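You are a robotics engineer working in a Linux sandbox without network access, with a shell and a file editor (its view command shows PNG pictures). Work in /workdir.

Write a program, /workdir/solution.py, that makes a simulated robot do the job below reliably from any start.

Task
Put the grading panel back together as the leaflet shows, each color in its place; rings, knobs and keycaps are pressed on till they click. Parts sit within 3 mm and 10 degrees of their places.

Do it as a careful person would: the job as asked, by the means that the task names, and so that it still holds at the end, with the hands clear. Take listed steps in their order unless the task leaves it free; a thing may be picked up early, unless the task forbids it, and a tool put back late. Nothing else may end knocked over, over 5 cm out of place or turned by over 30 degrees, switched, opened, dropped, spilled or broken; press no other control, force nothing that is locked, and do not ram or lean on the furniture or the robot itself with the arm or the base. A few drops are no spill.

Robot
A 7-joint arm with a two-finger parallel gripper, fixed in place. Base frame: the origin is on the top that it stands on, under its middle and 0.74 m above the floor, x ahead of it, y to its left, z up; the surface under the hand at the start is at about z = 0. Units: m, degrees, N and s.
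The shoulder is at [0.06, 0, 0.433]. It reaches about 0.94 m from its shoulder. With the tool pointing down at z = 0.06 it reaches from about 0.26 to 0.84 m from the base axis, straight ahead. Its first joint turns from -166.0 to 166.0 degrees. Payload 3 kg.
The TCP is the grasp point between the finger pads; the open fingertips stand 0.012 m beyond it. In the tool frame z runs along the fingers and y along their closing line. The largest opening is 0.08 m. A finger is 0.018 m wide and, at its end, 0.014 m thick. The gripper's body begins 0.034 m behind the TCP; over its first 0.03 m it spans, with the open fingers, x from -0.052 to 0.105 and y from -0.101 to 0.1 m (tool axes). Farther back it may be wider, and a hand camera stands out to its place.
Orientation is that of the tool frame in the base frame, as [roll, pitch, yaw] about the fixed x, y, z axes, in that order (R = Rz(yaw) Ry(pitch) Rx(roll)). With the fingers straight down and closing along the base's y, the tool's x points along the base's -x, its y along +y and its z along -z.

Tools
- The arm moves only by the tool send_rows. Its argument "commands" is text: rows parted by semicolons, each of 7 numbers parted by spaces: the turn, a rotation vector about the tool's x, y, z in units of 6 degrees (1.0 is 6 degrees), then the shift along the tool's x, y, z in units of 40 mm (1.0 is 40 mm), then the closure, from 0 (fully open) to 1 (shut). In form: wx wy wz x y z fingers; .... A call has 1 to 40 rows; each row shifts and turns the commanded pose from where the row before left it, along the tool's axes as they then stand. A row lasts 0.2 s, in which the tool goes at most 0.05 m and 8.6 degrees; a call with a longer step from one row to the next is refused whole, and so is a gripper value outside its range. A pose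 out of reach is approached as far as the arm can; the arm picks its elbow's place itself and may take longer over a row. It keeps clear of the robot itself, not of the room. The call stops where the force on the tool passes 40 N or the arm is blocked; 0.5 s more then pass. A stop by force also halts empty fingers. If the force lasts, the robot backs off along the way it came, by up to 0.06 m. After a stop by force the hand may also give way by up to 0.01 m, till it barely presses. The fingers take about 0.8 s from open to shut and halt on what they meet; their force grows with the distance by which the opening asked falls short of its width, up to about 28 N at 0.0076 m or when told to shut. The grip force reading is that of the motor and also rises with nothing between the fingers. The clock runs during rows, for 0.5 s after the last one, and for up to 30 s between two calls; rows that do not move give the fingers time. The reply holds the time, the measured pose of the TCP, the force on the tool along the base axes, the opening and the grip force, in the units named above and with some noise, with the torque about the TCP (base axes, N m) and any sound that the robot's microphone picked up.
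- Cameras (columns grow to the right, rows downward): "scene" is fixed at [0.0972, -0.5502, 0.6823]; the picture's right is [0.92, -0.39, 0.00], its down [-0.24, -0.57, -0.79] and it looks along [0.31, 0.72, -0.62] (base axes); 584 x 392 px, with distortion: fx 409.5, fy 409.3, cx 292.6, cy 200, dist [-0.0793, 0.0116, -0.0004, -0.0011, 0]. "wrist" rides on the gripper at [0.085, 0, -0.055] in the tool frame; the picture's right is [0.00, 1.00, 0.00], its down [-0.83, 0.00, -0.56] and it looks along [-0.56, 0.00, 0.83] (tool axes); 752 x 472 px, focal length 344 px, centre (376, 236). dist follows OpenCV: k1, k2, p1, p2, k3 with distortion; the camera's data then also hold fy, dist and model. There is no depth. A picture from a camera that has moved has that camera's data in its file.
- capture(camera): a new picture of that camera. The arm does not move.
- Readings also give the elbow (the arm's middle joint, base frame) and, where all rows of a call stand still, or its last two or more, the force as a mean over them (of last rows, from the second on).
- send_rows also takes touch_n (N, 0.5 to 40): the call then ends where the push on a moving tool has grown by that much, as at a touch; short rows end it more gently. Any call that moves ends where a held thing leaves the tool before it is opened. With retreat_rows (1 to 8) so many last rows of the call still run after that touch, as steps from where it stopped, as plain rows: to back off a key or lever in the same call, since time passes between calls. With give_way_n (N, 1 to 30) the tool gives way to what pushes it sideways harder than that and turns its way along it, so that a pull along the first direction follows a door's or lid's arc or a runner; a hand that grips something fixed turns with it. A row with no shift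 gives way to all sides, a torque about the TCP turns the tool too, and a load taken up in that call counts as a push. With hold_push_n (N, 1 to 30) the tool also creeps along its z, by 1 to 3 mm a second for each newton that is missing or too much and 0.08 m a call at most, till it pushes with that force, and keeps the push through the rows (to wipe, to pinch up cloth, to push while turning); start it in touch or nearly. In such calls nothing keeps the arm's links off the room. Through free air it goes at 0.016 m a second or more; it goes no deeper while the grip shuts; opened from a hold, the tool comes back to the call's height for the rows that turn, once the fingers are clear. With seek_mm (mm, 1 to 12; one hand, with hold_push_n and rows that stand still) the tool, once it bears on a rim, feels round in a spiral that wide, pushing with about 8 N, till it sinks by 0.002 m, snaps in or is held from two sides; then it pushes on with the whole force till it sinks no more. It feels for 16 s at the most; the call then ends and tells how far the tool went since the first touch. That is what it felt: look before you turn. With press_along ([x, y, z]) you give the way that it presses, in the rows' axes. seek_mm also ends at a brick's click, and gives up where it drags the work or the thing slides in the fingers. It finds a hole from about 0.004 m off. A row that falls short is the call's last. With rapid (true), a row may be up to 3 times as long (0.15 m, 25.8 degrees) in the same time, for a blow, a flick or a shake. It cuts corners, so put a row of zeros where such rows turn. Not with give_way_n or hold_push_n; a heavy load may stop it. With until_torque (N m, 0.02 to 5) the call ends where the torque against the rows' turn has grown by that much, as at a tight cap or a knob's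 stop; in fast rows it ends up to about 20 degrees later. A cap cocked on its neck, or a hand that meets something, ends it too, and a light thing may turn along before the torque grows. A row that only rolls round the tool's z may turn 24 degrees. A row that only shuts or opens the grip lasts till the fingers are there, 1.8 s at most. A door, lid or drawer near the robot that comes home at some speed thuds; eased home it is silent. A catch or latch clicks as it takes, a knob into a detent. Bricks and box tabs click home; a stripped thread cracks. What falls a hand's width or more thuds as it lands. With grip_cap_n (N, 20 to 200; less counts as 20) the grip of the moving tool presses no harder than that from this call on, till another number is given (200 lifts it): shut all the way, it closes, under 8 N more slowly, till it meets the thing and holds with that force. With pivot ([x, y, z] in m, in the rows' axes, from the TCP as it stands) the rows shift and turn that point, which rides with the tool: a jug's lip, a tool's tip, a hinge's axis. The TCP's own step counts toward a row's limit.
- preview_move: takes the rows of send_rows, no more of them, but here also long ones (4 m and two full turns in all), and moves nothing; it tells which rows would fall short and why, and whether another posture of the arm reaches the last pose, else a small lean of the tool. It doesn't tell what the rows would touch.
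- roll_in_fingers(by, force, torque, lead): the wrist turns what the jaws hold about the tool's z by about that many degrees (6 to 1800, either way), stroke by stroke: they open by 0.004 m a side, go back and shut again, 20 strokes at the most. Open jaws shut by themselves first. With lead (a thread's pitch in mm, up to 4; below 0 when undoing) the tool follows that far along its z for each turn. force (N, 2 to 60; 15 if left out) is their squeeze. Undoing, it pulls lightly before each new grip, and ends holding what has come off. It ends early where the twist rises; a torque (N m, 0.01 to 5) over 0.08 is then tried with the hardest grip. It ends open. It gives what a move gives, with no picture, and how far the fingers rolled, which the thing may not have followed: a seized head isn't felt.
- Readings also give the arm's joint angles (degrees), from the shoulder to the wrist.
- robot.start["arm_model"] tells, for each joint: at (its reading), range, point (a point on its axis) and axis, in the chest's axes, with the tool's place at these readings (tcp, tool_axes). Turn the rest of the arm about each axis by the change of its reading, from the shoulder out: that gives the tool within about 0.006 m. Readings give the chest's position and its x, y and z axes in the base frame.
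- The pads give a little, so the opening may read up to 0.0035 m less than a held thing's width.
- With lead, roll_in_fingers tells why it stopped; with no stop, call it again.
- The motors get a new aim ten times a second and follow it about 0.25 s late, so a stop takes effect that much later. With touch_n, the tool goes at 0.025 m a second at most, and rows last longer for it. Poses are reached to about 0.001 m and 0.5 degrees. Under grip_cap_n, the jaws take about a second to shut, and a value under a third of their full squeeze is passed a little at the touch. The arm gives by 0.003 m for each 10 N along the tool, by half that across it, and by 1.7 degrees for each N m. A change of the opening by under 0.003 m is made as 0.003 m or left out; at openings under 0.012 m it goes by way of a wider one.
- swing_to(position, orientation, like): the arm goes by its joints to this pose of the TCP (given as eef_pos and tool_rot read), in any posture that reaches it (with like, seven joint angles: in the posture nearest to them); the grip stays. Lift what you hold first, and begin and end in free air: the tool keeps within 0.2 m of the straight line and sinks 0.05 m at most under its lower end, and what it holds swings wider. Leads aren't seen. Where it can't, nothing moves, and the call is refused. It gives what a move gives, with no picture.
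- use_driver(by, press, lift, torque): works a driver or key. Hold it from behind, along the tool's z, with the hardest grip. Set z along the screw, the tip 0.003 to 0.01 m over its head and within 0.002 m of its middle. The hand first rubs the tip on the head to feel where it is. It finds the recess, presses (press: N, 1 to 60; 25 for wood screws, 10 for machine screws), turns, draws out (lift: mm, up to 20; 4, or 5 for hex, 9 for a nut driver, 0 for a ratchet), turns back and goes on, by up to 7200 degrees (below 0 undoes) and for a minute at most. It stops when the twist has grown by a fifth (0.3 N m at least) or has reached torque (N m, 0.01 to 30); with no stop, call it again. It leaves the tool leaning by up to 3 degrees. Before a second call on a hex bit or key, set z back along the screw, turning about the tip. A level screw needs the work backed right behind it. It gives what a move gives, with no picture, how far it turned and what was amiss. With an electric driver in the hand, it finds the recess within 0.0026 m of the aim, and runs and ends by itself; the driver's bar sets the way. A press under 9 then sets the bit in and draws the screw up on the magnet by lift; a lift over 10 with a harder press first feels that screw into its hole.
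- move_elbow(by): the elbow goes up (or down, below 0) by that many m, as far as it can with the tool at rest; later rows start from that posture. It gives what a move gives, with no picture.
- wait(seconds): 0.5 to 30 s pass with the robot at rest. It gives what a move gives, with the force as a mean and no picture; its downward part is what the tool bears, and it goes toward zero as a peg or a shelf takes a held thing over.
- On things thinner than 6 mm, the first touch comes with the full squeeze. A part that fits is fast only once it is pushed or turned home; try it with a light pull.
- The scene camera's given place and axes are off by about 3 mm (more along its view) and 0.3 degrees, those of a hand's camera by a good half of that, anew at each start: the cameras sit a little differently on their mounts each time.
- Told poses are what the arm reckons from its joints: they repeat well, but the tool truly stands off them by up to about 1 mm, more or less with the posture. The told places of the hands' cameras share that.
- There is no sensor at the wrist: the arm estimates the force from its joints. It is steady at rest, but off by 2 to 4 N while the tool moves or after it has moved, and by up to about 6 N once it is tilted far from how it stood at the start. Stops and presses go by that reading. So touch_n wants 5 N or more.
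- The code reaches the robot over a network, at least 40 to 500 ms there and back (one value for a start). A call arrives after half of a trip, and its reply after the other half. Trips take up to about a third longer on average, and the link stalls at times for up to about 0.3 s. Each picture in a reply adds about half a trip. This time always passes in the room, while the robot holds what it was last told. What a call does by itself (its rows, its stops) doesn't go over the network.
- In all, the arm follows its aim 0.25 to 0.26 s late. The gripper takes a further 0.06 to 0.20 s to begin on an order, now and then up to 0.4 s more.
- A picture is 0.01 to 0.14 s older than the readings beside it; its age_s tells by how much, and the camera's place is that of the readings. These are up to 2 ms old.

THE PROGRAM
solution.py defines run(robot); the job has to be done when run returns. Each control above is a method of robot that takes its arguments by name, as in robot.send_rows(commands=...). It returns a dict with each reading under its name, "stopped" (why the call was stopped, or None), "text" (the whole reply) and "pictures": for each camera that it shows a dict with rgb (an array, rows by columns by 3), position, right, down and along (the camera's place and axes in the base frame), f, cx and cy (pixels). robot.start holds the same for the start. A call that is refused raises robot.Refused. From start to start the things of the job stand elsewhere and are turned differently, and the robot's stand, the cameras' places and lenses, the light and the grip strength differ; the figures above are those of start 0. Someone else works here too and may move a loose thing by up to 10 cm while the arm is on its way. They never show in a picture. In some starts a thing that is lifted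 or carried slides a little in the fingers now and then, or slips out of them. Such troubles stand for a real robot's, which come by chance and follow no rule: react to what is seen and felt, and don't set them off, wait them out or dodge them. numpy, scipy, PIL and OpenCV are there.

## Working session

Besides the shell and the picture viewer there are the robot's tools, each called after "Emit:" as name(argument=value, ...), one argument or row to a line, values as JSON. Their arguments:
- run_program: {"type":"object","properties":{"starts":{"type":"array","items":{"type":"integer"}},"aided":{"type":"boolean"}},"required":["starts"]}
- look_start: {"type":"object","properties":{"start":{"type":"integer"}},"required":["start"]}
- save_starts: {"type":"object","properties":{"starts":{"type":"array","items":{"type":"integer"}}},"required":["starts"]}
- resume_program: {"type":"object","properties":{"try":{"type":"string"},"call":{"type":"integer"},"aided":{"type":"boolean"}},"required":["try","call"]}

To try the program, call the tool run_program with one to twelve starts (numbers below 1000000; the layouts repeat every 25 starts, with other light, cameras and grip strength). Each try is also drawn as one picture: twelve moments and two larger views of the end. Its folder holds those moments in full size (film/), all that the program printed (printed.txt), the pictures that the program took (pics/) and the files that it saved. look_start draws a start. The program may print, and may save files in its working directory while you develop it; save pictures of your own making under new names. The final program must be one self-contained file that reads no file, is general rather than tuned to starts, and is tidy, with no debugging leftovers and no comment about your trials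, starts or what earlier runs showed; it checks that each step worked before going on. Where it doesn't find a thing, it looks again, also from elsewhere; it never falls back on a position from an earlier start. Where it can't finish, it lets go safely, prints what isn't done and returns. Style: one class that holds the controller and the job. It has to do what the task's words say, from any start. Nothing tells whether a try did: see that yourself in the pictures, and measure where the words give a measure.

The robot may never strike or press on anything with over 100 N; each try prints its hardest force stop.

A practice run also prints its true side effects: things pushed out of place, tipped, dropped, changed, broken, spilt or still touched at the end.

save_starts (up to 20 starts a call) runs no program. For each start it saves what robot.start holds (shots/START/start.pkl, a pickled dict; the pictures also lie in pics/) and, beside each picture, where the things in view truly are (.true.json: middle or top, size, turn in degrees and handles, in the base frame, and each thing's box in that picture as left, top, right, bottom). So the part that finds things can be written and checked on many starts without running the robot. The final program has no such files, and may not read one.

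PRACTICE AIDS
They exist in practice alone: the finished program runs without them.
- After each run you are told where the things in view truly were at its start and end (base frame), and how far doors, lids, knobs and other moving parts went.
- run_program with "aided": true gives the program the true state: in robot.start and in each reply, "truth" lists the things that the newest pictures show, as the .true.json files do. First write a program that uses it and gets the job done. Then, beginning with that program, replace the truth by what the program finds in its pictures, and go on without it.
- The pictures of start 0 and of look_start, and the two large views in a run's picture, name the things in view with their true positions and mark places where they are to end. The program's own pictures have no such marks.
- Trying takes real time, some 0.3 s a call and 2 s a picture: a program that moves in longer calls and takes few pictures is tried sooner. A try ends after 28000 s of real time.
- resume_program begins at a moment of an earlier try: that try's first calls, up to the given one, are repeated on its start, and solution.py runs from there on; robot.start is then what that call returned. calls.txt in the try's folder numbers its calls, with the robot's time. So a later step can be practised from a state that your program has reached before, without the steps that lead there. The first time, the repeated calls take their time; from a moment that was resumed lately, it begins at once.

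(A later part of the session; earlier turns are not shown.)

Emit:
run_program(
  starts=[525,526,527,528,529,532,535,538,540,542,544,547],
  aided=true,
)

```text
start 525: the program ran to its end; ended at 273 s after 180 calls; force stops 0; side effects: none; picture: runs/023_start525/film.png
truly, at the start (base frame, m): grading panel middle [0.342, 0.256, 0.019], turned 98.0 degrees; black trackball middle [0.295, 0.49, 0.022], turned 90.0 degrees; grey trackball middle [0.38, 0.49, 0.022], turned 90.0 degrees; white trackball middle [0.21, 0.49, 0.022], turned 90.0 degrees; trackball ring middle [0.217, 0.632, 0.011], turned -107.0 degrees; trackball ring middle [0.295, 0.59, 0.011], turned 90.0 degrees; trackball ring middle [0.38, 0.59, 0.011], turned 90.0 degrees; red knob middle [0.284, 0.019, 0.014], turned 90.0 degrees; green knob middle [0.283, -0.121, 0.014], turned 90.0 degrees; blue knob middle [0.334, -0.051, 0.014], turned 90.0 degrees; white knob middle [0.184, -0.05, 0.014], turned 90.0 degrees; white knob middle [0.234, -0.051, 0.014], turned 90.0 degrees; white knob middle [0.384, 0.018, 0.014], turned 90.0 degrees; yellow keycap middle [0.183, -0.12, 0.012], turned -99.0 degrees; yellow keycap middle [0.334, 0.019, 0.012], turned -90.0 degrees; teal keycap middle [0.234, 0.019, 0.012], turned -81.0 degrees
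truly, at the end (base frame, m): grading panel middle [0.342, 0.256, 0.019], turned 98.0 degrees; black trackball middle [0.401, 0.172, 0.029], turned 56.0 degrees; grey trackball middle [0.388, 0.263, 0.029], turned 75.0 degrees; white trackball middle [0.375, 0.353, 0.029], turned 61.0 degrees; trackball ring middle [0.387, 0.263, 0.033], turned -90.0 degrees; trackball ring middle [0.401, 0.172, 0.033], turned 75.0 degrees; trackball ring middle [0.374, 0.354, 0.033], turned 90.0 degrees; red knob middle [0.284, 0.019, 0.014], turned 90.0 degrees; blue knob middle [0.334, -0.051, 0.014], turned 90.0 degrees; white knob middle [0.184, -0.05, 0.014], turned 90.0 degrees; white knob middle [0.234, -0.051, 0.014], turned 90.0 degrees; white knob middle [0.384, 0.018, 0.014], turned 90.0 degrees; yellow keycap middle [0.183, -0.12, 0.012], turned -99.0 degrees; yellow keycap middle [0.334, 0.019, 0.012], turned -90.0 degrees; teal keycap middle [0.234, 0.019, 0.012], turned -81.0 degrees; teal keycap middle [0.384, -0.052, 0.012], turned -99.0 degrees
Not done: one red knob is not on its seat.
Not done: one green knob is not on its seat.
Not done: one blue knob is not on its seat.
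Not done: one white knob is not on its seat.
Not done: one white knob is not on its seat.
Not done: one white knob is not on its seat.
Not done: one yellow keycap is not on its seat.
Not done: one yellow keycap is not on its seat.
Not done: one teal keycap is not on its seat.
Not done: one teal keycap is not on its seat.
Not done: one orange keycap is not on its seat.
Not done: one orange keycap is not on its seat.
Not done: one purple keycap is not on its seat.
Not done: one purple keycap is not on its seat.
calls 180 pics 45 real 423 s

start 526: the program ran to its end; ended at 290 s after 215 calls; force stops 0; side effects: none; picture: runs/023_start526/film.png
truly, at the start (base frame, m): grading panel middle [0.284, 0.163, 0.019], turned -90.0 degrees; black trackball middle [0.295, 0.39, 0.022], turned 90.0 degrees; grey trackball middle [0.38, 0.39, 0.022], turned 90.0 degrees; trackball ring middle [0.295, 0.49, 0.011], turned 90.0 degrees; trackball ring middle [0.38, 0.49, 0.011], turned 90.0 degrees; red knob middle [0.285, -0.08, 0.014], turned 91.0 degrees; green knob middle [0.288, -0.22, 0.014], turned 91.0 degrees; blue knob middle [0.337, -0.149, 0.014], turned 91.0 degrees; white knob middle [0.187, -0.152, 0.014], turned 91.0 degrees; white knob middle [0.237, -0.151, 0.014], turned 91.0 degrees; white knob middle [0.385, -0.078, 0.014], turned 91.0 degrees; yellow keycap middle [0.188, -0.222, 0.012], turned -98.0 degrees; yellow keycap middle [0.335, -0.079, 0.012], turned -89.0 degrees; teal keycap middle [0.235, -0.081, 0.012], turned -80.0 degrees; teal keycap middle [0.387, -0.148, 0.012], turned -98.0 degrees; orange keycap middle [0.238, -0.221, 0.012], turned -89.0 degrees
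truly, at the end (base frame, m): grading panel middle [0.284, 0.163, 0.019], turned -90.0 degrees; black trackball middle [0.238, 0.254, 0.029], turned 90.0 degrees; grey trackball middle [0.238, 0.162, 0.029], turned 90.0 degrees; white trackball middle [0.239, 0.07, 0.029], turned 30.0 degrees; trackball ring middle [0.239, 0.07, 0.033], turned 179.0 degrees; trackball ring middle [0.238, 0.162, 0.033], turned 105.0 degrees; trackball ring middle [0.238, 0.254, 0.033], turned 90.0 degrees; red knob middle [0.285, -0.08, 0.014], turned 91.0 degrees; green knob middle [0.288, -0.22, 0.014], turned 91.0 degrees; blue knob middle [0.337, -0.149, 0.014], turned 91.0 degrees; white knob middle [0.187, -0.152, 0.014], turned 91.0 degrees; white knob middle [0.237, -0.151, 0.014], turned 91.0 degrees; white knob middle [0.385, -0.078, 0.014], turned 91.0 degrees; yellow keycap middle [0.188, -0.222, 0.012], turned -98.0 degrees; yellow keycap middle [0.335, -0.079, 0.012], turned -89.0 degrees; teal keycap middle [0.235, -0.081, 0.012], turned -80.0 degrees
Not done: one red knob is not on its seat.
Not done: one green knob is not on its seat.
Not done: one blue knob is not on its seat.
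Not done: one white knob is not on its seat.
Not done: one white knob is not on its seat.
Not done: one white knob is not on its seat.
Not done: one yellow keycap is not on its seat.
Not done: one yellow keycap is not on its seat.
Not done: one teal keycap is not on its seat.
Not done: one teal keycap is not on its seat.
Not done: one orange keycap is not on its seat.
Not done: one orange keycap is not on its seat.
Not done: one purple keycap is not on its seat.
Not done: one purple keycap is not on its seat.
calls 215 pics 54 real 454 s

start 527: the program ran to its end; ended at 309 s after 176 calls; force stops 0; side effects: none; picture: runs/023_start527/film.png
truly, at the start (base frame, m): grading panel middle [0.227, 0.36, 0.019], turned -160.0 degrees; black trackball middle [0.307, 0.576, 0.022], turned 91.0 degrees; grey trackball middle [0.392, 0.577, 0.022], turned 91.0 degrees; white trackball middle [0.222, 0.574, 0.022], turned 91.0 degrees; trackball ring middle [0.305, 0.676, 0.011], turned 91.0 degrees; trackball ring middle [0.39, 0.677, 0.011], turned 91.0 degrees; red knob middle [0.283, 0.123, 0.014], turned 91.0 degrees; green knob middle [0.286, -0.017, 0.014], turned 91.0 degrees; blue knob middle [0.335, 0.053, 0.014], turned 91.0 degrees; white knob middle [0.185, 0.051, 0.014], turned 91.0 degrees; white knob middle [0.235, 0.052, 0.014], turned 91.0 degrees; white knob middle [0.383, 0.124, 0.014], turned 91.0 degrees; yellow keycap middle [0.186, -0.019, 0.012], turned -98.0 degrees; yellow keycap middle [0.333, 0.123, 0.012], turned -89.0 degrees; teal keycap middle [0.233, 0.122, 0.012], turned -80.0 degrees; teal keycap middle [0.385, 0.054, 0.012], turned -98.0 degrees
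truly, at the end (base frame, m): grading panel middle [0.227, 0.36, 0.019], turned -160.0 degrees; black trackball middle [0.299, 0.434, 0.029], turned 91.0 degrees; grey trackball middle [0.212, 0.403, 0.029], turned 100.0 degrees; white trackball middle [0.125, 0.372, 0.029], turned 91.0 degrees; trackball ring middle [0.125, 0.373, 0.033], turned -61.0 degrees; trackball ring middle [0.212, 0.403, 0.033], turned 90.0 degrees; trackball ring middle [0.298, 0.434, 0.033], turned 106.0 degrees; red knob middle [0.283, 0.123, 0.014], turned 91.0 degrees; green knob middle [0.286, -0.017, 0.014], turned 91.0 degrees; blue knob middle [0.335, 0.053, 0.014], turned 91.0 degrees; white knob middle [0.185, 0.051, 0.014], turned 91.0 degrees; white knob middle [0.235, 0.052, 0.014], turned 91.0 degrees; white knob middle [0.383, 0.124, 0.014], turned 91.0 degrees; yellow keycap middle [0.186, -0.019, 0.012], turned -98.0 degrees; yellow keycap middle [0.333, 0.123, 0.012], turned -89.0 degrees; teal keycap middle [0.233, 0.122, 0.012], turned -80.0 degrees
Not done: one red knob is not on its seat.
Not done: one green knob is not on its seat.
Not done: one blue knob is not on its seat.
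Not done: one white knob is not on its seat.
Not done: one white knob is not on its seat.
Not done: one white knob is not on its seat.
Not done: one yellow keycap is not on its seat.
Not done: one yellow keycap is not on its seat.
Not done: one teal keycap is not on its seat.
Not done: one teal keycap is not on its seat.
Not done: one orange keycap is not on its seat.
Not done: one orange keycap is not on its seat.
Not done: one purple keycap is not on its seat.
Not done: one purple keycap is not on its seat.
calls 176 pics 44 real 504 s

start 528: the program ran to its end; ended at 377 s after 269 calls; force stops 0; side effects: none; picture: runs/023_start528/film.png
truly, at the start (base frame, m): grading panel middle [0.42, -0.052, 0.019], turned 47.0 degrees; black trackball middle [0.555, 0.138, 0.022], turned 45.0 degrees; grey trackball middle [0.615, 0.078, 0.022], turned 45.0 degrees; white trackball middle [0.495, 0.198, 0.022], turned 45.0 degrees; trackball ring middle [0.602, 0.293, 0.011], turned -124.0 degrees; trackball ring middle [0.626, 0.208, 0.011], turned 45.0 degrees; trackball ring middle [0.686, 0.148, 0.011], turned 45.0 degrees; red knob middle [0.24, -0.182, 0.014], turned 47.0 degrees; green knob middle [0.145, -0.285, 0.014], turned 47.0 degrees; blue knob middle [0.229, -0.267, 0.014], turned 47.0 degrees; white knob middle [0.119, -0.166, 0.014], turned 47.0 degrees; white knob middle [0.155, -0.2, 0.014], turned 47.0 degrees; white knob middle [0.313, -0.25, 0.014], turned 47.0 degrees; yellow keycap middle [0.071, -0.217, 0.012], turned -142.0 degrees; yellow keycap middle [0.276, -0.216, 0.012], turned -133.0 degrees; teal keycap middle [0.203, -0.148, 0.012], turned -124.0 degrees
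truly, at the end (base frame, m): grading panel middle [0.42, -0.051, 0.019], turned 47.0 degrees; black trackball middle [0.39, -0.149, 0.029], turned 0.0 degrees; grey trackball middle [0.453, -0.083, 0.029], turned 15.0 degrees; white trackball middle [0.517, -0.016, 0.029], turned 16.0 degrees; trackball ring middle [0.516, -0.016, 0.033], turned -74.0 degrees; trackball ring middle [0.39, -0.15, 0.033], turned -5.0 degrees; trackball ring middle [0.453, -0.083, 0.033], turned 15.0 degrees; red knob middle [0.24, -0.182, 0.014], turned 47.0 degrees; green knob middle [0.145, -0.285, 0.014], turned 47.0 degrees; blue knob middle [0.229, -0.267, 0.014], turned 47.0 degrees; white knob middle [0.119, -0.166, 0.014], turned 47.0 degrees; white knob middle [0.155, -0.2, 0.014], turned 47.0 degrees; white knob middle [0.313, -0.25, 0.014], turned 47.0 degrees; yellow keycap middle [0.071, -0.217, 0.012], turned -142.0 degrees; yellow keycap middle [0.276, -0.216, 0.012], turned -133.0 degrees; teal keycap middle [0.203, -0.148, 0.012], turned -124.0 degrees
Not done: one red knob is not on its seat.
Not done: one green knob is not on its seat.
Not done: one blue knob is not on its seat.
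Not done: one white knob is not on its seat.
Not done: one white knob is not on its seat.
Not done: one white knob is not on its seat.
Not done: one yellow keycap is not on its seat.
Not done: one yellow keycap is not on its seat.
Not done: one teal keycap is not on its seat.
Not done: one teal keycap is not on its seat.
Not done: one orange keycap is not on its seat.
Not done: one orange keycap is not on its seat.
Not done: one purple keycap is not on its seat.
Not done: one purple keycap is not on its seat.
calls 269 pics 80 real 622 s

start 529: the program ran to its end; ended at 313 s after 194 calls; force stops 0; side effects: none; picture: runs/023_start529/film.png
truly, at the start (base frame, m): grading panel middle [0.443, -0.303, 0.019], turned -73.0 degrees; black trackball middle [0.69, -0.295, 0.022], turned 0.0 degrees; grey trackball middle [0.69, -0.38, 0.022], turned 0.0 degrees; white trackball middle [0.69, -0.21, 0.022], turned 0.0 degrees; trackball ring middle [0.784, -0.081, 0.007], turned 107.0 degrees; trackball ring middle [0.79, -0.295, 0.011], turned 0.0 degrees; trackball ring middle [0.79, -0.38, 0.011], turned 0.0 degrees; red knob middle [0.234, -0.286, 0.014], turned 3.0 degrees; green knob middle [0.094, -0.293, 0.014], turned 3.0 degrees; blue knob middle [0.166, -0.339, 0.014], turned 3.0 degrees; white knob middle [0.159, -0.189, 0.014], turned 3.0 degrees; white knob middle [0.161, -0.239, 0.014], turned 3.0 degrees; white knob middle [0.239, -0.386, 0.014], turned 3.0 degrees; yellow keycap middle [0.089, -0.193, 0.012], turned 174.0 degrees; yellow keycap middle [0.236, -0.336, 0.012], turned -177.0 degrees; teal keycap middle [0.231, -0.236, 0.012], turned -168.0 degrees
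truly, at the end (base frame, m): grading panel middle [0.443, -0.303, 0.019], turned -73.0 degrees; black trackball middle [0.372, -0.228, 0.029], turned 0.0 degrees; grey trackball middle [0.399, -0.316, 0.029], turned -16.0 degrees; white trackball middle [0.425, -0.404, 0.029], turned -34.0 degrees; trackball ring middle [0.372, -0.228, 0.033], turned 89.0 degrees; trackball ring middle [0.399, -0.316, 0.033], turned 0.0 degrees; trackball ring middle [0.425, -0.404, 0.033], turned -175.0 degrees; red knob middle [0.234, -0.286, 0.014], turned 3.0 degrees; green knob middle [0.094, -0.293, 0.014], turned 3.0 degrees; blue knob middle [0.166, -0.339, 0.014], turned 3.0 degrees; white knob middle [0.159, -0.189, 0.014], turned 3.0 degrees; white knob middle [0.161, -0.239, 0.014], turned 3.0 degrees; white knob middle [0.239, -0.386, 0.014], turned 3.0 degrees; yellow keycap middle [0.089, -0.193, 0.012], turned 174.0 degrees; yellow keycap middle [0.236, -0.336, 0.012], turned -177.0 degrees; teal keycap middle [0.231, -0.236, 0.012], turned -168.0 degrees
Not done: one red knob is not on its seat.
Not done: one green knob is not on its seat.
Not done: one blue knob is not on its seat.
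Not done: one white knob is not on its seat.
Not done: one white knob is not on its seat.
Not done: one white knob is not on its seat.
Not done: one yellow keycap is not on its seat.
Not done: one yellow keycap is not on its seat.
Not done: one teal keycap is not on its seat.
Not done: one teal keycap is not on its seat.
Not done: one orange keycap is not on its seat.
Not done: one orange keycap is not on its seat.
Not done: one purple keycap is not on its seat.
Not done: one purple keycap is not on its seat.
calls 194 pics 50 real 453 s

start 532: the program ran to its end; ended at 351 s after 245 calls; force stops 0; side effects: none; picture: runs/023_start532/film.png
truly, at the start (base frame, m): grading panel middle [0.509, 0.073, 0.019], turned -42.0 degrees; black trackball middle [0.688, 0.277, 0.022], turned 50.0 degrees; grey trackball middle [0.753, 0.222, 0.022], turned 50.0 degrees; white trackball middle [0.624, 0.333, 0.022], turned 50.0 degrees; trackball ring middle [0.654, 0.5, 0.007], turned 101.0 degrees; trackball ring middle [0.753, 0.354, 0.011], turned 50.0 degrees; trackball ring middle [0.818, 0.298, 0.011], turned 50.0 degrees; red knob middle [0.373, -0.045, 0.014], turned 48.0 degrees; green knob middle [0.28, -0.149, 0.014], turned 48.0 degrees; blue knob middle [0.364, -0.13, 0.014], turned 48.0 degrees; white knob middle [0.252, -0.031, 0.014], turned 48.0 degrees; white knob middle [0.29, -0.064, 0.014], turned 48.0 degrees; white knob middle [0.448, -0.111, 0.014], turned 48.0 degrees; yellow keycap middle [0.206, -0.083, 0.012], turned -141.0 degrees; yellow keycap middle [0.411, -0.078, 0.012], turned -132.0 degrees; teal keycap middle [0.336, -0.012, 0.012], turned -123.0 degrees
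truly, at the end (base frame, m): grading panel middle [0.509, 0.072, 0.019], turned -42.0 degrees; black trackball middle [0.41, 0.1, 0.029], turned 34.0 degrees; grey trackball middle [0.478, 0.038, 0.029], turned 34.0 degrees; white trackball middle [0.546, -0.024, 0.029], turned 26.0 degrees; trackball ring middle [0.41, 0.1, 0.033], turned 154.0 degrees; trackball ring middle [0.478, 0.038, 0.033], turned -74.0 degrees; trackball ring middle [0.547, -0.023, 0.033], turned -137.0 degrees; red knob middle [0.373, -0.045, 0.014], turned 48.0 degrees; green knob middle [0.28, -0.149, 0.014], turned 48.0 degrees; blue knob middle [0.364, -0.13, 0.014], turned 48.0 degrees; white knob middle [0.252, -0.031, 0.014], turned 48.0 degrees; white knob middle [0.29, -0.064, 0.014], turned 48.0 degrees; white knob middle [0.448, -0.111, 0.014], turned 48.0 degrees; yellow keycap middle [0.206, -0.083, 0.012], turned -141.0 degrees; yellow keycap middle [0.411, -0.078, 0.012], turned -132.0 degrees; teal keycap middle [0.336, -0.012, 0.012], turned -123.0 degrees
Not done: one red knob is not on its seat.
Not done: one green knob is not on its seat.
Not done: one blue knob is not on its seat.
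Not done: one white knob is not on its seat.
Not done: one white knob is not on its seat.
Not done: one white knob is not on its seat.
Not done: one yellow keycap is not on its seat.
Not done: one yellow keycap is not on its seat.
Not done: one teal keycap is not on its seat.
Not done: one teal keycap is not on its seat.
Not done: one orange keycap is not on its seat.
Not done: one orange keycap is not on its seat.
Not done: one purple keycap is not on its seat.
Not done: one purple keycap is not on its seat.
calls 245 pics 67 real 513 s

start 535: the program ran to its end; ended at 307 s after 195 calls; force stops 0; side effects: none; picture: runs/023_start535/film.png
truly, at the start (base frame, m): grading panel middle [0.401, -0.276, 0.019], turned 179.0 degrees; black trackball middle [0.639, -0.294, 0.022], turned -2.0 degrees; grey trackball middle [0.636, -0.378, 0.022], turned -2.0 degrees; white trackball middle [0.642, -0.209, 0.022], turned -2.0 degrees; trackball ring middle [0.665, -0.048, 0.007], turned -6.0 degrees; trackball ring middle [0.739, -0.297, 0.011], turned -2.0 degrees; trackball ring middle [0.736, -0.382, 0.011], turned -2.0 degrees; red knob middle [0.175, -0.295, 0.014], turned 0.0 degrees; green knob middle [0.035, -0.295, 0.014], turned 0.0 degrees; blue knob middle [0.105, -0.345, 0.014], turned 0.0 degrees; white knob middle [0.105, -0.195, 0.014], turned 0.0 degrees; white knob middle [0.105, -0.245, 0.014], turned 0.0 degrees; white knob middle [0.175, -0.395, 0.014], turned 0.0 degrees; yellow keycap middle [0.035, -0.195, 0.012], turned 171.0 degrees; yellow keycap middle [0.175, -0.345, 0.012], turned 180.0 degrees; teal keycap middle [0.175, -0.245, 0.012], turned -171.0 degrees
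truly, at the end (base frame, m): grading panel middle [0.401, -0.277, 0.019], turned 179.0 degrees; black trackball middle [0.494, -0.232, 0.029], turned 13.0 degrees; grey trackball middle [0.402, -0.23, 0.029], turned -3.0 degrees; white trackball middle [0.31, -0.23, 0.029], turned -31.0 degrees; trackball ring middle [0.31, -0.23, 0.033], turned 11.0 degrees; trackball ring middle [0.402, -0.231, 0.033], turned 44.0 degrees; trackball ring middle [0.494, -0.231, 0.033], turned -124.0 degrees; red knob middle [0.175, -0.295, 0.014], turned 0.0 degrees; green knob middle [0.035, -0.295, 0.014], turned 0.0 degrees; blue knob middle [0.105, -0.345, 0.014], turned 0.0 degrees; white knob middle [0.105, -0.195, 0.014], turned 0.0 degrees; white knob middle [0.105, -0.245, 0.014], turned 0.0 degrees; white knob middle [0.175, -0.395, 0.014], turned 0.0 degrees; yellow keycap middle [0.035, -0.195, 0.012], turned 171.0 degrees; yellow keycap middle [0.175, -0.345, 0.012], turned 180.0 degrees; teal keycap middle [0.175, -0.245, 0.012], turned -171.0 degrees
Not done: one red knob is not on its seat.
Not done: one green knob is not on its seat.
Not done: one blue knob is not on its seat.
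Not done: one white knob is not on its seat.
Not done: one white knob is not on its seat.
Not done: one white knob is not on its seat.
Not done: one yellow keycap is not on its seat.
Not done: one yellow keycap is not on its seat.
Not done: one teal keycap is not on its seat.
Not done: one teal keycap is not on its seat.
Not done: one orange keycap is not on its seat.
Not done: one orange keycap is not on its seat.
Not done: one purple keycap is not on its seat.
Not done: one purple keycap is not on its seat.
calls 195 pics 50 real 539 s

start 538: the program ran to its end; ended at 335 s after 214 calls; force stops 3, the hardest at 40 N; side effects: none; picture: runs/023_start538/film.png
truly, at the start (base frame, m): grading panel middle [0.378, -0.321, 0.019], turned 76.0 degrees; black trackball middle [0.593, -0.298, 0.022], turned -3.0 degrees; grey trackball middle [0.589, -0.383, 0.022], turned -3.0 degrees; white trackball middle [0.597, -0.213, 0.022], turned -3.0 degrees; trackball ring middle [0.719, -0.015, 0.007], turned 75.0 degrees; trackball ring middle [0.693, -0.303, 0.011], turned -3.0 degrees; trackball ring middle [0.689, -0.388, 0.011], turned -3.0 degrees; red knob middle [0.175, -0.295, 0.014], turned 0.0 degrees; green knob middle [0.035, -0.295, 0.014], turned 0.0 degrees; blue knob middle [0.105, -0.345, 0.014], turned 0.0 degrees; white knob middle [0.105, -0.195, 0.014], turned 0.0 degrees; white knob middle [0.105, -0.245, 0.014], turned 0.0 degrees; white knob middle [0.175, -0.395, 0.014], turned 0.0 degrees; yellow keycap middle [0.035, -0.195, 0.012], turned 171.0 degrees; yellow keycap middle [0.175, -0.345, 0.012], turned 180.0 degrees; teal keycap middle [0.175, -0.245, 0.012], turned -171.0 degrees
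truly, at the end (base frame, m): grading panel middle [0.379, -0.321, 0.019], turned 76.0 degrees; black trackball middle [0.402, -0.422, 0.029], turned -17.0 degrees; grey trackball middle [0.423, -0.332, 0.029], turned -14.0 degrees; white trackball middle [0.445, -0.243, 0.029], turned -16.0 degrees; trackball ring middle [0.445, -0.243, 0.033], turned -15.0 degrees; trackball ring middle [0.423, -0.332, 0.033], turned -46.0 degrees; trackball ring middle [0.401, -0.422, 0.033], turned -1.0 degrees; red knob middle [0.175, -0.295, 0.014], turned 0.0 degrees; green knob middle [0.035, -0.295, 0.014], turned 0.0 degrees; blue knob middle [0.105, -0.345, 0.014], turned 0.0 degrees; white knob middle [0.105, -0.195, 0.014], turned 0.0 degrees; white knob middle [0.105, -0.245, 0.014], turned 0.0 degrees; white knob middle [0.175, -0.395, 0.014], turned 0.0 degrees; yellow keycap middle [0.035, -0.195, 0.012], turned 171.0 degrees; yellow keycap middle [0.175, -0.345, 0.012], turned 180.0 degrees; teal keycap middle [0.175, -0.245, 0.012], turned -171.0 degrees
Not done: one red knob is not on its seat.
Not done: one green knob is not on its seat.
Not done: one blue knob is not on its seat.
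Not done: one white knob is not on its seat.
Not done: one white knob is not on its seat.
Not done: one white knob is not on its seat.
Not done: one yellow keycap is not on its seat.
Not done: one yellow keycap is not on its seat.
Not done: one teal keycap is not on its seat.
Not done: one teal keycap is not on its seat.
Not done: one orange keycap is not on its seat.
Not done: one orange keycap is not on its seat.
Not done: one purple keycap is not on its seat.
Not done: one purple keycap is not on its seat.
calls 214 pics 53 real 546 s

start 540: the program ran to its end; ended at 235 s after 180 calls; force stops 0; side effects: none; picture: runs/023_start540/film.png
truly, at the start (base frame, m): grading panel middle [0.262, 0.348, 0.019], turned 160.0 degrees; black trackball middle [0.263, 0.563, 0.022], turned 90.0 degrees; grey trackball middle [0.348, 0.563, 0.022], turned 90.0 degrees; white trackball middle [0.178, 0.562, 0.022], turned 90.0 degrees; trackball ring middle [0.177, 0.662, 0.011], turned 90.0 degrees; trackball ring middle [0.262, 0.663, 0.011], turned 90.0 degrees; trackball ring middle [0.347, 0.663, 0.011], turned 90.0 degrees; red knob middle [0.295, 0.125, 0.014], turned 90.0 degrees; green knob middle [0.295, -0.015, 0.014], turned 90.0 degrees; blue knob middle [0.345, 0.055, 0.014], turned 90.0 degrees; white knob middle [0.195, 0.055, 0.014], turned 90.0 degrees; white knob middle [0.245, 0.055, 0.014], turned 90.0 degrees; white knob middle [0.395, 0.125, 0.014], turned 90.0 degrees; yellow keycap middle [0.345, 0.125, 0.012], turned -90.0 degrees; teal keycap middle [0.245, 0.125, 0.012], turned -81.0 degrees; teal keycap middle [0.395, 0.055, 0.012], turned -99.0 degrees
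truly, at the end (base frame, m): grading panel middle [0.262, 0.348, 0.019], turned 160.0 degrees; black trackball middle [0.364, 0.36, 0.029], turned 61.0 degrees; grey trackball middle [0.277, 0.391, 0.029], turned 90.0 degrees; white trackball middle [0.19, 0.422, 0.029], turned 90.0 degrees; trackball ring middle [0.191, 0.422, 0.033], turned 120.0 degrees; trackball ring middle [0.277, 0.391, 0.033], turned 80.0 degrees; trackball ring middle [0.364, 0.36, 0.033], turned 61.0 degrees; red knob middle [0.295, 0.125, 0.014], turned 90.0 degrees; green knob middle [0.295, -0.015, 0.014], turned 90.0 degrees; blue knob middle [0.345, 0.055, 0.014], turned 90.0 degrees; white knob middle [0.195, 0.055, 0.014], turned 90.0 degrees; white knob middle [0.245, 0.055, 0.014], turned 90.0 degrees; white knob middle [0.395, 0.125, 0.014], turned 90.0 degrees; yellow keycap middle [0.345, 0.125, 0.012], turned -90.0 degrees; teal keycap middle [0.245, 0.125, 0.012], turned -81.0 degrees; teal keycap middle [0.395, 0.055, 0.012], turned -99.0 degrees
Not done: one red knob is not on its seat.
Not done: one green knob is not on its seat.
Not done: one blue knob is not on its seat.
Not done: one white knob is not on its seat.
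Not done: one white knob is not on its seat.
Not done: one white knob is not on its seat.
Not done: one yellow keycap is not on its seat.
Not done: one yellow keycap is not on its seat.
Not done: one teal keycap is not on its seat.
Not done: one teal keycap is not on its seat.
Not done: one orange keycap is not on its seat.
Not done: one orange keycap is not on its seat.
Not done: one purple keycap is not on its seat.
Not done: one purple keycap is not on its seat.
calls 180 pics 46 real 462 s

start 542: the program ran to its end; ended at 342 s after 195 calls; force stops 0; side effects: none; picture: runs/023_start542/film.png
truly, at the start (base frame, m): grading panel middle [0.254, 0.41, 0.019], turned 24.0 degrees; black trackball middle [0.302, 0.636, 0.022], turned 88.0 degrees; grey trackball middle [0.387, 0.633, 0.022], turned 88.0 degrees; white trackball middle [0.217, 0.639, 0.022], turned 88.0 degrees; trackball ring middle [0.081, 0.693, 0.007], turned 0.0 degrees; trackball ring middle [0.306, 0.736, 0.011], turned 88.0 degrees; trackball ring middle [0.391, 0.733, 0.011], turned 88.0 degrees; red knob middle [0.278, 0.186, 0.014], turned 91.0 degrees; green knob middle [0.28, 0.046, 0.014], turned 91.0 degrees; blue knob middle [0.329, 0.117, 0.014], turned 91.0 degrees; white knob middle [0.179, 0.115, 0.014], turned 91.0 degrees; white knob middle [0.229, 0.116, 0.014], turned 91.0 degrees; white knob middle [0.378, 0.188, 0.014], turned 91.0 degrees; yellow keycap middle [0.18, 0.045, 0.012], turned -98.0 degrees; yellow keycap middle [0.328, 0.187, 0.012], turned -89.0 degrees; teal keycap middle [0.228, 0.186, 0.012], turned -80.0 degrees
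truly, at the end (base frame, m): grading panel middle [0.254, 0.41, 0.019], turned 24.0 degrees; black trackball middle [0.188, 0.331, 0.029], turned 88.0 degrees; grey trackball middle [0.272, 0.368, 0.029], turned 88.0 degrees; white trackball middle [0.357, 0.405, 0.029], turned 73.0 degrees; trackball ring middle [0.188, 0.331, 0.033], turned -15.0 degrees; trackball ring middle [0.272, 0.368, 0.033], turned -15.0 degrees; trackball ring middle [0.357, 0.405, 0.033], turned -63.0 degrees; red knob middle [0.278, 0.186, 0.014], turned 91.0 degrees; green knob middle [0.28, 0.046, 0.014], turned 91.0 degrees; blue knob middle [0.329, 0.117, 0.014], turned 91.0 degrees; white knob middle [0.179, 0.115, 0.014], turned 91.0 degrees; white knob middle [0.229, 0.116, 0.014], turned 91.0 degrees; white knob middle [0.378, 0.188, 0.014], turned 91.0 degrees; yellow keycap middle [0.18, 0.045, 0.012], turned -98.0 degrees; yellow keycap middle [0.328, 0.187, 0.012], turned -89.0 degrees; teal keycap middle [0.228, 0.186, 0.012], turned -80.0 degrees
Not done: one red knob is not on its seat.
Not done: one green knob is not on its seat.
Not done: one blue knob is not on its seat.
Not done: one white knob is not on its seat.
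Not done: one white knob is not on its seat.
Not done: one white knob is not on its seat.
Not done: one yellow keycap is not on its seat.
Not done: one yellow keycap is not on its seat.
Not done: one teal keycap is not on its seat.
Not done: one teal keycap is not on its seat.
Not done: one orange keycap is not on its seat.
Not done: one orange keycap is not on its seat.
Not done: one purple keycap is not on its seat.
Not done: one purple keycap is not on its seat.
calls 195 pics 49 real 549 s

start 544: the program ran to its end; ended at 371 s after 227 calls; force stops 0; side effects: none; picture: runs/023_start544/film.png
truly, at the start (base frame, m): grading panel middle [0.24, 0.315, 0.019], turned 7.0 degrees; black trackball middle [0.292, 0.558, 0.022], turned 78.0 degrees; grey trackball middle [0.376, 0.54, 0.022], turned 78.0 degrees; white trackball middle [0.209, 0.575, 0.022], turned 78.0 degrees; trackball ring middle [0.216, 0.711, 0.011], turned 122.0 degrees; trackball ring middle [0.313, 0.655, 0.011], turned 78.0 degrees; trackball ring middle [0.396, 0.638, 0.011], turned 78.0 degrees; red knob middle [0.293, 0.122, 0.014], turned 87.0 degrees; green knob middle [0.287, -0.018, 0.014], turned 87.0 degrees; blue knob middle [0.34, 0.05, 0.014], turned 87.0 degrees; white knob middle [0.19, 0.057, 0.014], turned 87.0 degrees; white knob middle [0.24, 0.055, 0.014], turned 87.0 degrees; white knob middle [0.393, 0.118, 0.014], turned 87.0 degrees; yellow keycap middle [0.187, -0.013, 0.012], turned -102.0 degrees; yellow keycap middle [0.343, 0.12, 0.012], turned -93.0 degrees; teal keycap middle [0.244, 0.125, 0.012], turned -84.0 degrees
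truly, at the end (base frame, m): grading panel middle [0.24, 0.314, 0.019], turned 7.0 degrees; black trackball middle [0.154, 0.258, 0.029], turned 28.0 degrees; grey trackball middle [0.246, 0.269, 0.029], turned 78.0 degrees; white trackball middle [0.337, 0.28, 0.029], turned 53.0 degrees; trackball ring middle [0.337, 0.28, 0.033], turned 0.0 degrees; trackball ring middle [0.154, 0.257, 0.033], turned 149.0 degrees; trackball ring middle [0.245, 0.269, 0.033], turned 11.0 degrees; red knob middle [0.293, 0.122, 0.014], turned 87.0 degrees; green knob middle [0.287, -0.018, 0.014], turned 87.0 degrees; blue knob middle [0.34, 0.05, 0.014], turned 87.0 degrees; white knob middle [0.19, 0.057, 0.014], turned 87.0 degrees; white knob middle [0.24, 0.055, 0.014], turned 87.0 degrees; white knob middle [0.393, 0.118, 0.014], turned 87.0 degrees; yellow keycap middle [0.187, -0.013, 0.012], turned -102.0 degrees; yellow keycap middle [0.343, 0.12, 0.012], turned -93.0 degrees; teal keycap middle [0.244, 0.125, 0.012], turned -84.0 degrees
Not done: one red knob is not on its seat.
Not done: one green knob is not on its seat.
Not done: one blue knob is not on its seat.
Not done: one white knob is not on its seat.
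Not done: one white knob is not on its seat.
Not done: one white knob is not on its seat.
Not done: one yellow keycap is not on its seat.
Not done: one yellow keycap is not on its seat.
Not done: one teal keycap is not on its seat.
Not done: one teal keycap is not on its seat.
Not done: one orange keycap is not on its seat.
Not done: one orange keycap is not on its seat.
Not done: one purple keycap is not on its seat.
Not done: one purple keycap is not on its seat.
calls 227 pics 55 real 623 s

start 547: the program ran to its end; ended at 371 s after 246 calls; force stops 0; side effects: none; picture: runs/023_start547/film.png
truly, at the start (base frame, m): grading panel middle [0.279, 0.401, 0.019], turned -88.0 degrees; black trackball middle [0.295, 0.64, 0.022], turned 90.0 degrees; grey trackball middle [0.38, 0.64, 0.022], turned 90.0 degrees; white trackball middle [0.21, 0.64, 0.022], turned 90.0 degrees; trackball ring middle [0.09, 0.678, 0.007], turned 24.0 degrees; trackball ring middle [0.295, 0.74, 0.011], turned 90.0 degrees; trackball ring middle [0.38, 0.74, 0.011], turned 90.0 degrees; red knob middle [0.29, 0.179, 0.014], turned 86.0 degrees; green knob middle [0.282, 0.039, 0.014], turned 86.0 degrees; blue knob middle [0.336, 0.106, 0.014], turned 86.0 degrees; white knob middle [0.186, 0.115, 0.014], turned 86.0 degrees; white knob middle [0.236, 0.112, 0.014], turned 86.0 degrees; white knob middle [0.39, 0.172, 0.014], turned 86.0 degrees; yellow keycap middle [0.182, 0.045, 0.012], turned -103.0 degrees; yellow keycap middle [0.34, 0.176, 0.012], turned -94.0 degrees; teal keycap middle [0.24, 0.182, 0.012], turned -85.0 degrees
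truly, at the end (base frame, m): grading panel middle [0.279, 0.401, 0.019], turned -88.0 degrees; black trackball middle [0.23, 0.492, 0.029], turned 105.0 degrees; grey trackball middle [0.233, 0.399, 0.029], turned 92.0 degrees; white trackball middle [0.237, 0.307, 0.029], turned 76.0 degrees; trackball ring middle [0.236, 0.307, 0.033], turned -114.0 degrees; trackball ring middle [0.233, 0.399, 0.033], turned -37.0 degrees; trackball ring middle [0.23, 0.491, 0.033], turned -45.0 degrees; red knob middle [0.29, 0.179, 0.014], turned 86.0 degrees; green knob middle [0.282, 0.039, 0.014], turned 86.0 degrees; blue knob middle [0.336, 0.106, 0.014], turned 86.0 degrees; white knob middle [0.186, 0.115, 0.014], turned 86.0 degrees; white knob middle [0.236, 0.112, 0.014], turned 86.0 degrees; white knob middle [0.39, 0.172, 0.014], turned 86.0 degrees; yellow keycap middle [0.182, 0.045, 0.012], turned -103.0 degrees; yellow keycap middle [0.34, 0.176, 0.012], turned -94.0 degrees; teal keycap middle [0.24, 0.182, 0.012], turned -85.0 degrees
Not done: one red knob is not on its seat.
Not done: one green knob is not on its seat.
Not done: one blue knob is not on its seat.
Not done: one white knob is not on its seat.
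Not done: one white knob is not on its seat.
Not done: one white knob is not on its seat.
Not done: one yellow keycap is not on its seat.
Not done: one yellow keycap is not on its seat.
Not done: one teal keycap is not on its seat.
Not done: one teal keycap is not on its seat.
Not done: one orange keycap is not on its seat.
Not done: one orange keycap is not on its seat.
Not done: one purple keycap is not on its seat.
Not done: one purple keycap is not on its seat.
calls 246 pics 64 real 573 s
```

```bash
cd /workdir && for d in runs/023_*; do echo "== ${d: -3}: $(grep -E "^!! stray|^PRINT (silver|black|grey|white)|^!! pull|^!! no slip|^!! refind" $d/log.txt | grep -v "slipped" | sed 's/trackball ring//; s/PRINT silver ring://' | cut -c1-110 | tr '\n' '|')"; done
```

```text
== 525: 
== 526: 
== 527: 
== 528: !! stray [551.7, 96.1, 13.3] tilt 7 q 0.89 4 [('', [0.55, 0.096, 0.015], 40.0, 7)]|!! stray [519.4, 84.3, 22.6] tilt 26 q 0.87 5 [('', [0.518, 0.084, 0.023], -155.0, 27)]| the part is no longer where it was seen|!! stray [583.6, 104.0, 9.6] tilt 2 q 0.93 4 [('', [0.582, 0.104, 0.011], -134.0, 0)]|
== 529:  the part is no longer where it was seen|
== 532:  the fingers did not close on the part as they should| the fingers did not close on the part as they should|
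== 535: !! stray [539.1, -254.2, 33.6] tilt 8 q 0.77 5 [('', [0.538, -0.254, 0.034], 8.0, 8)]|
== 538: !! pull test| the part did not click|
== 540: 
== 542: !! stray [272.0, 447.3, 36.2] tilt 2 q 0.86 4 [('', [0.273, 0.449, 0.036], 0.0, 0)]|
== 544: !! stray [182.2, 321.9, 38.8] tilt 10 q 0.90 3 [('', [0.182, 0.323, 0.038], 116.0, 10)]|!! stray [334.5, 506.3, 15.2] tilt 9 q 0.87 3 [('', [0.335, 0.508, 0.015], 83.0, 8)]| the fingers did not close on the part as they should|
== 547: !! stray [175.7, 451.5, 25.3] tilt 45 q 0.83 6 [('', [0.177, 0.45, 0.026], 7.0, 46)]| the part is no longer where it was seen|!! stray [229.2, 493.1, 33.1] tilt 1 q 0.93 3 [('black trackball', [0.23, 0.49, 0.029], 106.0, 3), ('', [0.23,|
```

```bash
cd /workdir && grep -n "passed\|40 N\|limit" runs/023_start538/log.txt | cut -c1-60 | head; awk '/!! stray/{f=1} f{print; n++} n>48{exit}' runs/023_start538/log.txt | grep -v "preview\|   note" | sed 's/J \[[^]]*\]//' | cut -c1-210
```

```text
188:124 send_rows 10 {'hold_push_n': 22, 'press_along': [0.0
189:125 send_rows 5 {'hold_push_n': 28, 'press_along': [0.0,
190:126 send_rows 10 {'hold_push_n': 28, 'press_along': [-0.
```

```bash
cd /workdir && F='s/J \[[^]]*\]//; s/send_rows/sr/; s/.press_along[^]]*\]//'; sed -n '150,200p' runs/023_start538/log.txt | grep -v "preview\|   note\|swing_to\|capture" | sed "$F" | cut -c1-230; echo; echo == 532; grep -B9 "PRINT.*did not close" runs/023_start532/log.txt | grep -v "preview\|   note\|swing_to\|capture" | sed "$F" | cut -c1-200; grep "TRUTH new trackball" runs/023_start532/log.txt
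```

```text
!! DROP at row 6 of 12 [514.5, -185.8, 98.3]
101 sr 10 {} t 151.9 [445.7, -242.5, 98.2] [-179.8, 0.2, 150.0] F [-0.3, -0.3, 0.0] op 0.0795 0.0   
102 sr 1 {} t 153.7 [445.7, -242.4, 98.3] [-179.8, 0.1, 150.0] F [-0.6, -0.1, 0.9] op 0.0 32.7   
PRINT silver ring: the part slipped out of the fingers
!! recover RuntimeError: the part slipped out of the fingers
103 sr 7 {} t 155.8 [445.6, -242.8, 329.9] [180.0, 0.0, 150.0] F [0.0, -0.1, 0.9] op 0.0 32.5   
   TRUTH new trackball ring [0.52, -0.18, 0.014] 54.0 15
-- pick ring silver [523.1, -181.1, 11.0] pose [523.1, -181.1, 21.0] yaw 225 twist 246 lean 0 rough 25 cost 0.4
112 sr 15 {} t 168.0 [523.5, -182.8, 82.0] [180.0, -0.1, -134.9] F [-0.9, -0.4, -0.5] op 0.0719 0.0   
114 sr 3 {'touch_n': 10} t 172.2 [522.6, -178.6, 21.1] [180.0, -0.1, -135.0] F [-1.0, 0.0, 0.0] op 0.0719 0.2   
116 sr 2 {'touch_n': 10} t 173.8 [521.1, -180.0, 23.3] [180.0, -0.1, -135.0] F [-1.6, 0.0, -1.1] op 0.0719 0.1   
117 sr 1 {} t 175.6 [521.3, -180.1, 23.4] [180.0, -0.1, -135.0] F [-1.6, 0.0, -1.1] op 0.0571 42.7   
118 sr 4 {} t 177.3 [520.8, -180.1, 83.6] [180.0, -0.1, -135.0] F [-0.8, -0.4, -0.4] op 0.0571 42.1   
   held [-0.13, 0.0, 9.72] hover [522.8, -178.7, 11.0] q 0.85 close [521.4, -180.0, 13.7] q 0.69 L [1.25, 1.37, 1.35, 1.37]
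120 sr 14 {} t 181.6 [446.1, -242.6, 98.0] [-179.8, 0.1, 150.0] F [0.0, 0.1, -0.7] op 0.0571 41.5   
   TRUTH new trackball ring [0.445, -0.242, 0.089] -20.0 16
   inhand trackball ring [-2.0, -0.0, 1.0] tilt 16
   panel True [379.64, -321.1, -0.51, 76.53]
-- put pose [446.4, -242.7, 43.3] yaw 150 twist 182 lean 0
122 sr 2 {} t 183.2 [446.3, -242.7, 56.2] [-179.8, 0.2, 150.0] F [-2.0, -0.2, -1.0] op 0.0571 41.7   
123 sr 12 {'touch_n': 6} t 185.3 [446.1, -241.8, 48.2] [-179.9, 0.1, 150.0] F [-1.0, -0.1, 0.3] op 0.0568 41.9  stopped in row 7: the force on the tool changed by as much as was asked; the commanded pose now lies on the ro 
124 sr 10 {'hold_push_n': 22, } t 187.7 [447.4, -244.1, 39.1] [179.8, 0.1, 150.1] F [-1.1, 1.2, 0.5] op 0.0558 36.6  stopped in row 9: the force on the tool passed its limit at 40 N (the readings are from after the stop); the c 
125 sr 5 {'hold_push_n': 28, , 'seek_mm': 4} t 194.1 [447.4, -244.1, 39.5] [179.9, 0.0, 149.7] F [-1.4, 1.3, 0.3] op 0.0558 36.6  stopped in row 5: the force on the tool passed its limit at 40 N (the readings are from after the st
126 sr 10 {'hold_push_n': 28, } t 195.6 [447.6, -244.0, 38.9] [180.0, 0.1, 149.5] F [-2.8, 0.9, 1.2] op 0.0558 36.4  stopped in row 4: the force on the tool passed its limit at 40 N (the readings are from after the stop); the c 
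!! pull test
127 sr 3 {} t 196.9 [447.8, -243.8, 38.9] [180.0, 0.1, 149.5] F [-3.4, -0.1, 0.1] op 0.0558 36.7   
128 sr 13 {'touch_n': 7} t 200.3 [448.2, -243.9, 50.4] [-179.9, 0.1, 149.5] F [-0.7, -0.7, -0.9] op 0.0558 36.6   
PRINT silver ring: the part did not click
!! recover RuntimeError: the part did not click
129 sr 3 {} t 201.6 [448.0, -244.3, 105.1] [-179.9, 0.1, 149.5] F [-1.1, -1.4, -0.6] op 0.0558 36.9   
130 sr 6 {} t 203.6 [447.9, -243.7, 329.5] [-179.9, 0.1, 149.5] F [-1.8, 0.4, -0.5] op 0.0554 36.4   
   inhand trackball ring [-3.0, -0.0, 6.0] tilt 7

== 532
-- pick ring silver [594.7, 400.2, 11.0] pose [594.7, 400.2, 21.0] yaw 210 twist 173 lean 0 rough 20 cost 0.0
130 sr 15 {} t 176.8 [596.1, 398.6, 80.1] [-179.6, -0.1, -150.1] F [0.6, 1.4, -0.4] op 0.0724 0.0   
132 sr 3 {'touch_n': 10} t 180.4 [595.6, 398.4, 21.2] [-179.9, 0.2, -150.2] F [0.2, 1.3, 0.8] op 0.0724 0.1   
134 sr 2 {'touch_n': 10} t 181.6 [593.1, 397.0, 25.4] [-179.9, 0.2, -150.2] F [0.7, 0.9, -1.1] op 0.0724 0.0   
135 sr 1 {} t 183.1 [593.2, 397.2, 25.5] [180.0, -0.1, -150.1] F [1.1, 1.5, 0.6] op 0.0137 35.1   
PRINT silver ring: the fingers did not close on the part as they should
--
-- pick ring silver [578.7, 413.5, 11.0] pose [578.7, 413.5, 21.0] yaw 240 twist 201 lean 0 rough 27 cost 0.1
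148 sr 15 {} t 199.2 [578.3, 412.3, 79.3] [-180.0, -0.3, -120.2] F [1.0, 1.4, -1.2] op 0.072 0.0   
150 sr 3 {'touch_n': 10} t 202.8 [580.5, 414.5, 21.2] [179.8, 0.1, -120.1] F [0.5, 0.4, 1.4] op 0.072 0.1   
152 sr 2 {'touch_n': 10} t 204.0 [581.4, 415.6, 19.1] [179.9, 0.1, -120.2] F [1.7, 0.5, 1.4] op 0.072 0.4   
153 sr 1 {} t 209.6 [581.8, 415.3, 19.2] [179.9, 0.1, -120.4] F [-0.4, 0.6, 3.1] op 0.0605 35.5   
PRINT silver ring: the fingers did not close on the part as they should
   TRUTH new trackball ring [0.595, 0.397, 0.016] 107.0 18
   TRUTH new trackball ring [0.585, 0.417, 0.007] 114.0 0
   TRUTH new trackball ring [0.754, 0.372, 0.011] 56.0 0
   TRUTH new trackball ring [0.825, 0.326, 0.011] 57.0 0
   TRUTH new trackball ring [0.574, 0.183, 0.007] -29.0 0
```

```bash
cd /workdir && F='s/J \[[^]]*\]//; s/send_rows/sr/; s/.press_along[^]]*\]//'; for s in 528 547; do echo == $s; grep -B7 -A6 "PRINT.*no longer" runs/023_start$s/log.txt | grep -v "preview\|   note\|swing_to" | sed "$F" | cut -c1-170; done; echo == 544;  grep -B12 "PRINT.*did not close" runs/023_start544/log.txt | grep -v "preview\|   note\|swing_to" | sed "$F" | cut -c1-200
```

```text
== 528
!! stray [519.4, 84.3, 22.6] tilt 26 q 0.87 5 [('trackball ring', [0.518, 0.084, 0.023], -155.0, 27)]
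-- pick ring silver [519.4, 84.3, 22.6] pose [519.4, 84.3, 32.6] yaw 225 twist 215 lean 0 rough 0 cost 1.7
220 sr 15 {} t 308.1 [521.0, 83.6, 93.0] [-179.9, -0.1, -134.9] F [-0.6, 1.2, 1.2] op 0.0719 0.0   
221 capture
   TRUTH new trackball ring [0.556, 0.096, 0.011] -144.0 0
PRINT silver ring: the part is no longer where it was seen
!! recover RuntimeError: the part is no longer where it was seen
222 sr 7 {} t 310.2 [520.2, 83.5, 330.1] [-179.9, 0.0, -134.9] F [0.4, 0.5, 0.1] op 0.0719 0.0   
224 capture
   TRUTH new trackball ring [0.582, 0.104, 0.011] -134.0 0
== 547
-- pick ring silver [89.1, 677.9, 8.3] pose [89.1, 677.9, 18.3] yaw 270 twist 182 lean 0 rough 0 cost 0.0
127 sr 7 {} t 187.0 [89.1, 677.3, 77.7] [-179.9, 0.0, -90.1] F [-0.8, -0.7, -0.3] op 0.0717 0.2   
128 capture
   TRUTH new trackball ring [0.09, 0.663, 0.007] -85.0 0
PRINT silver ring: the part is no longer where it was seen
!! recover RuntimeError: the part is no longer where it was seen
129 sr 8 {} t 190.0 [80.2, 518.7, 329.8] [-179.9, 0.1, -90.1] F [-0.5, 0.1, 0.0] op 0.0717 0.1   
131 capture
== 544
193 sr 3 {} t 308.1 [246.2, 267.6, 96.0] [179.9, 0.2, -120.0] F [-2.3, -1.8, -0.2] op 0.0642 0.1   
   done True
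=== FILL ring silver (0.092, -0.047) [337.2, 278.5, 33.8]
-- pick ring silver [216.9, 710.0, 11.0] pose [216.9, 710.0, 21.0] yaw 255 twist 177 lean 0 rough 50 cost 1.0
196 sr 15 {} t 313.4 [216.6, 709.6, 78.7] [179.8, -0.4, -105.0] F [-1.8, -1.3, 0.3] op 0.0721 0.1   
197 capture
198 sr 3 {'touch_n': 10} t 317.4 [217.6, 709.9, 20.9] [-179.7, 0.2, -105.0] F [0.3, -0.3, 0.5] op 0.0721 0.1   
199 capture
200 sr 1 {} t 323.7 [217.6, 710.2, 21.2] [-179.7, 0.2, -104.6] F [-1.0, 0.0, 1.8] op 0.0583 30.8   
PRINT silver ring: the fingers did not close on the part as they should
```

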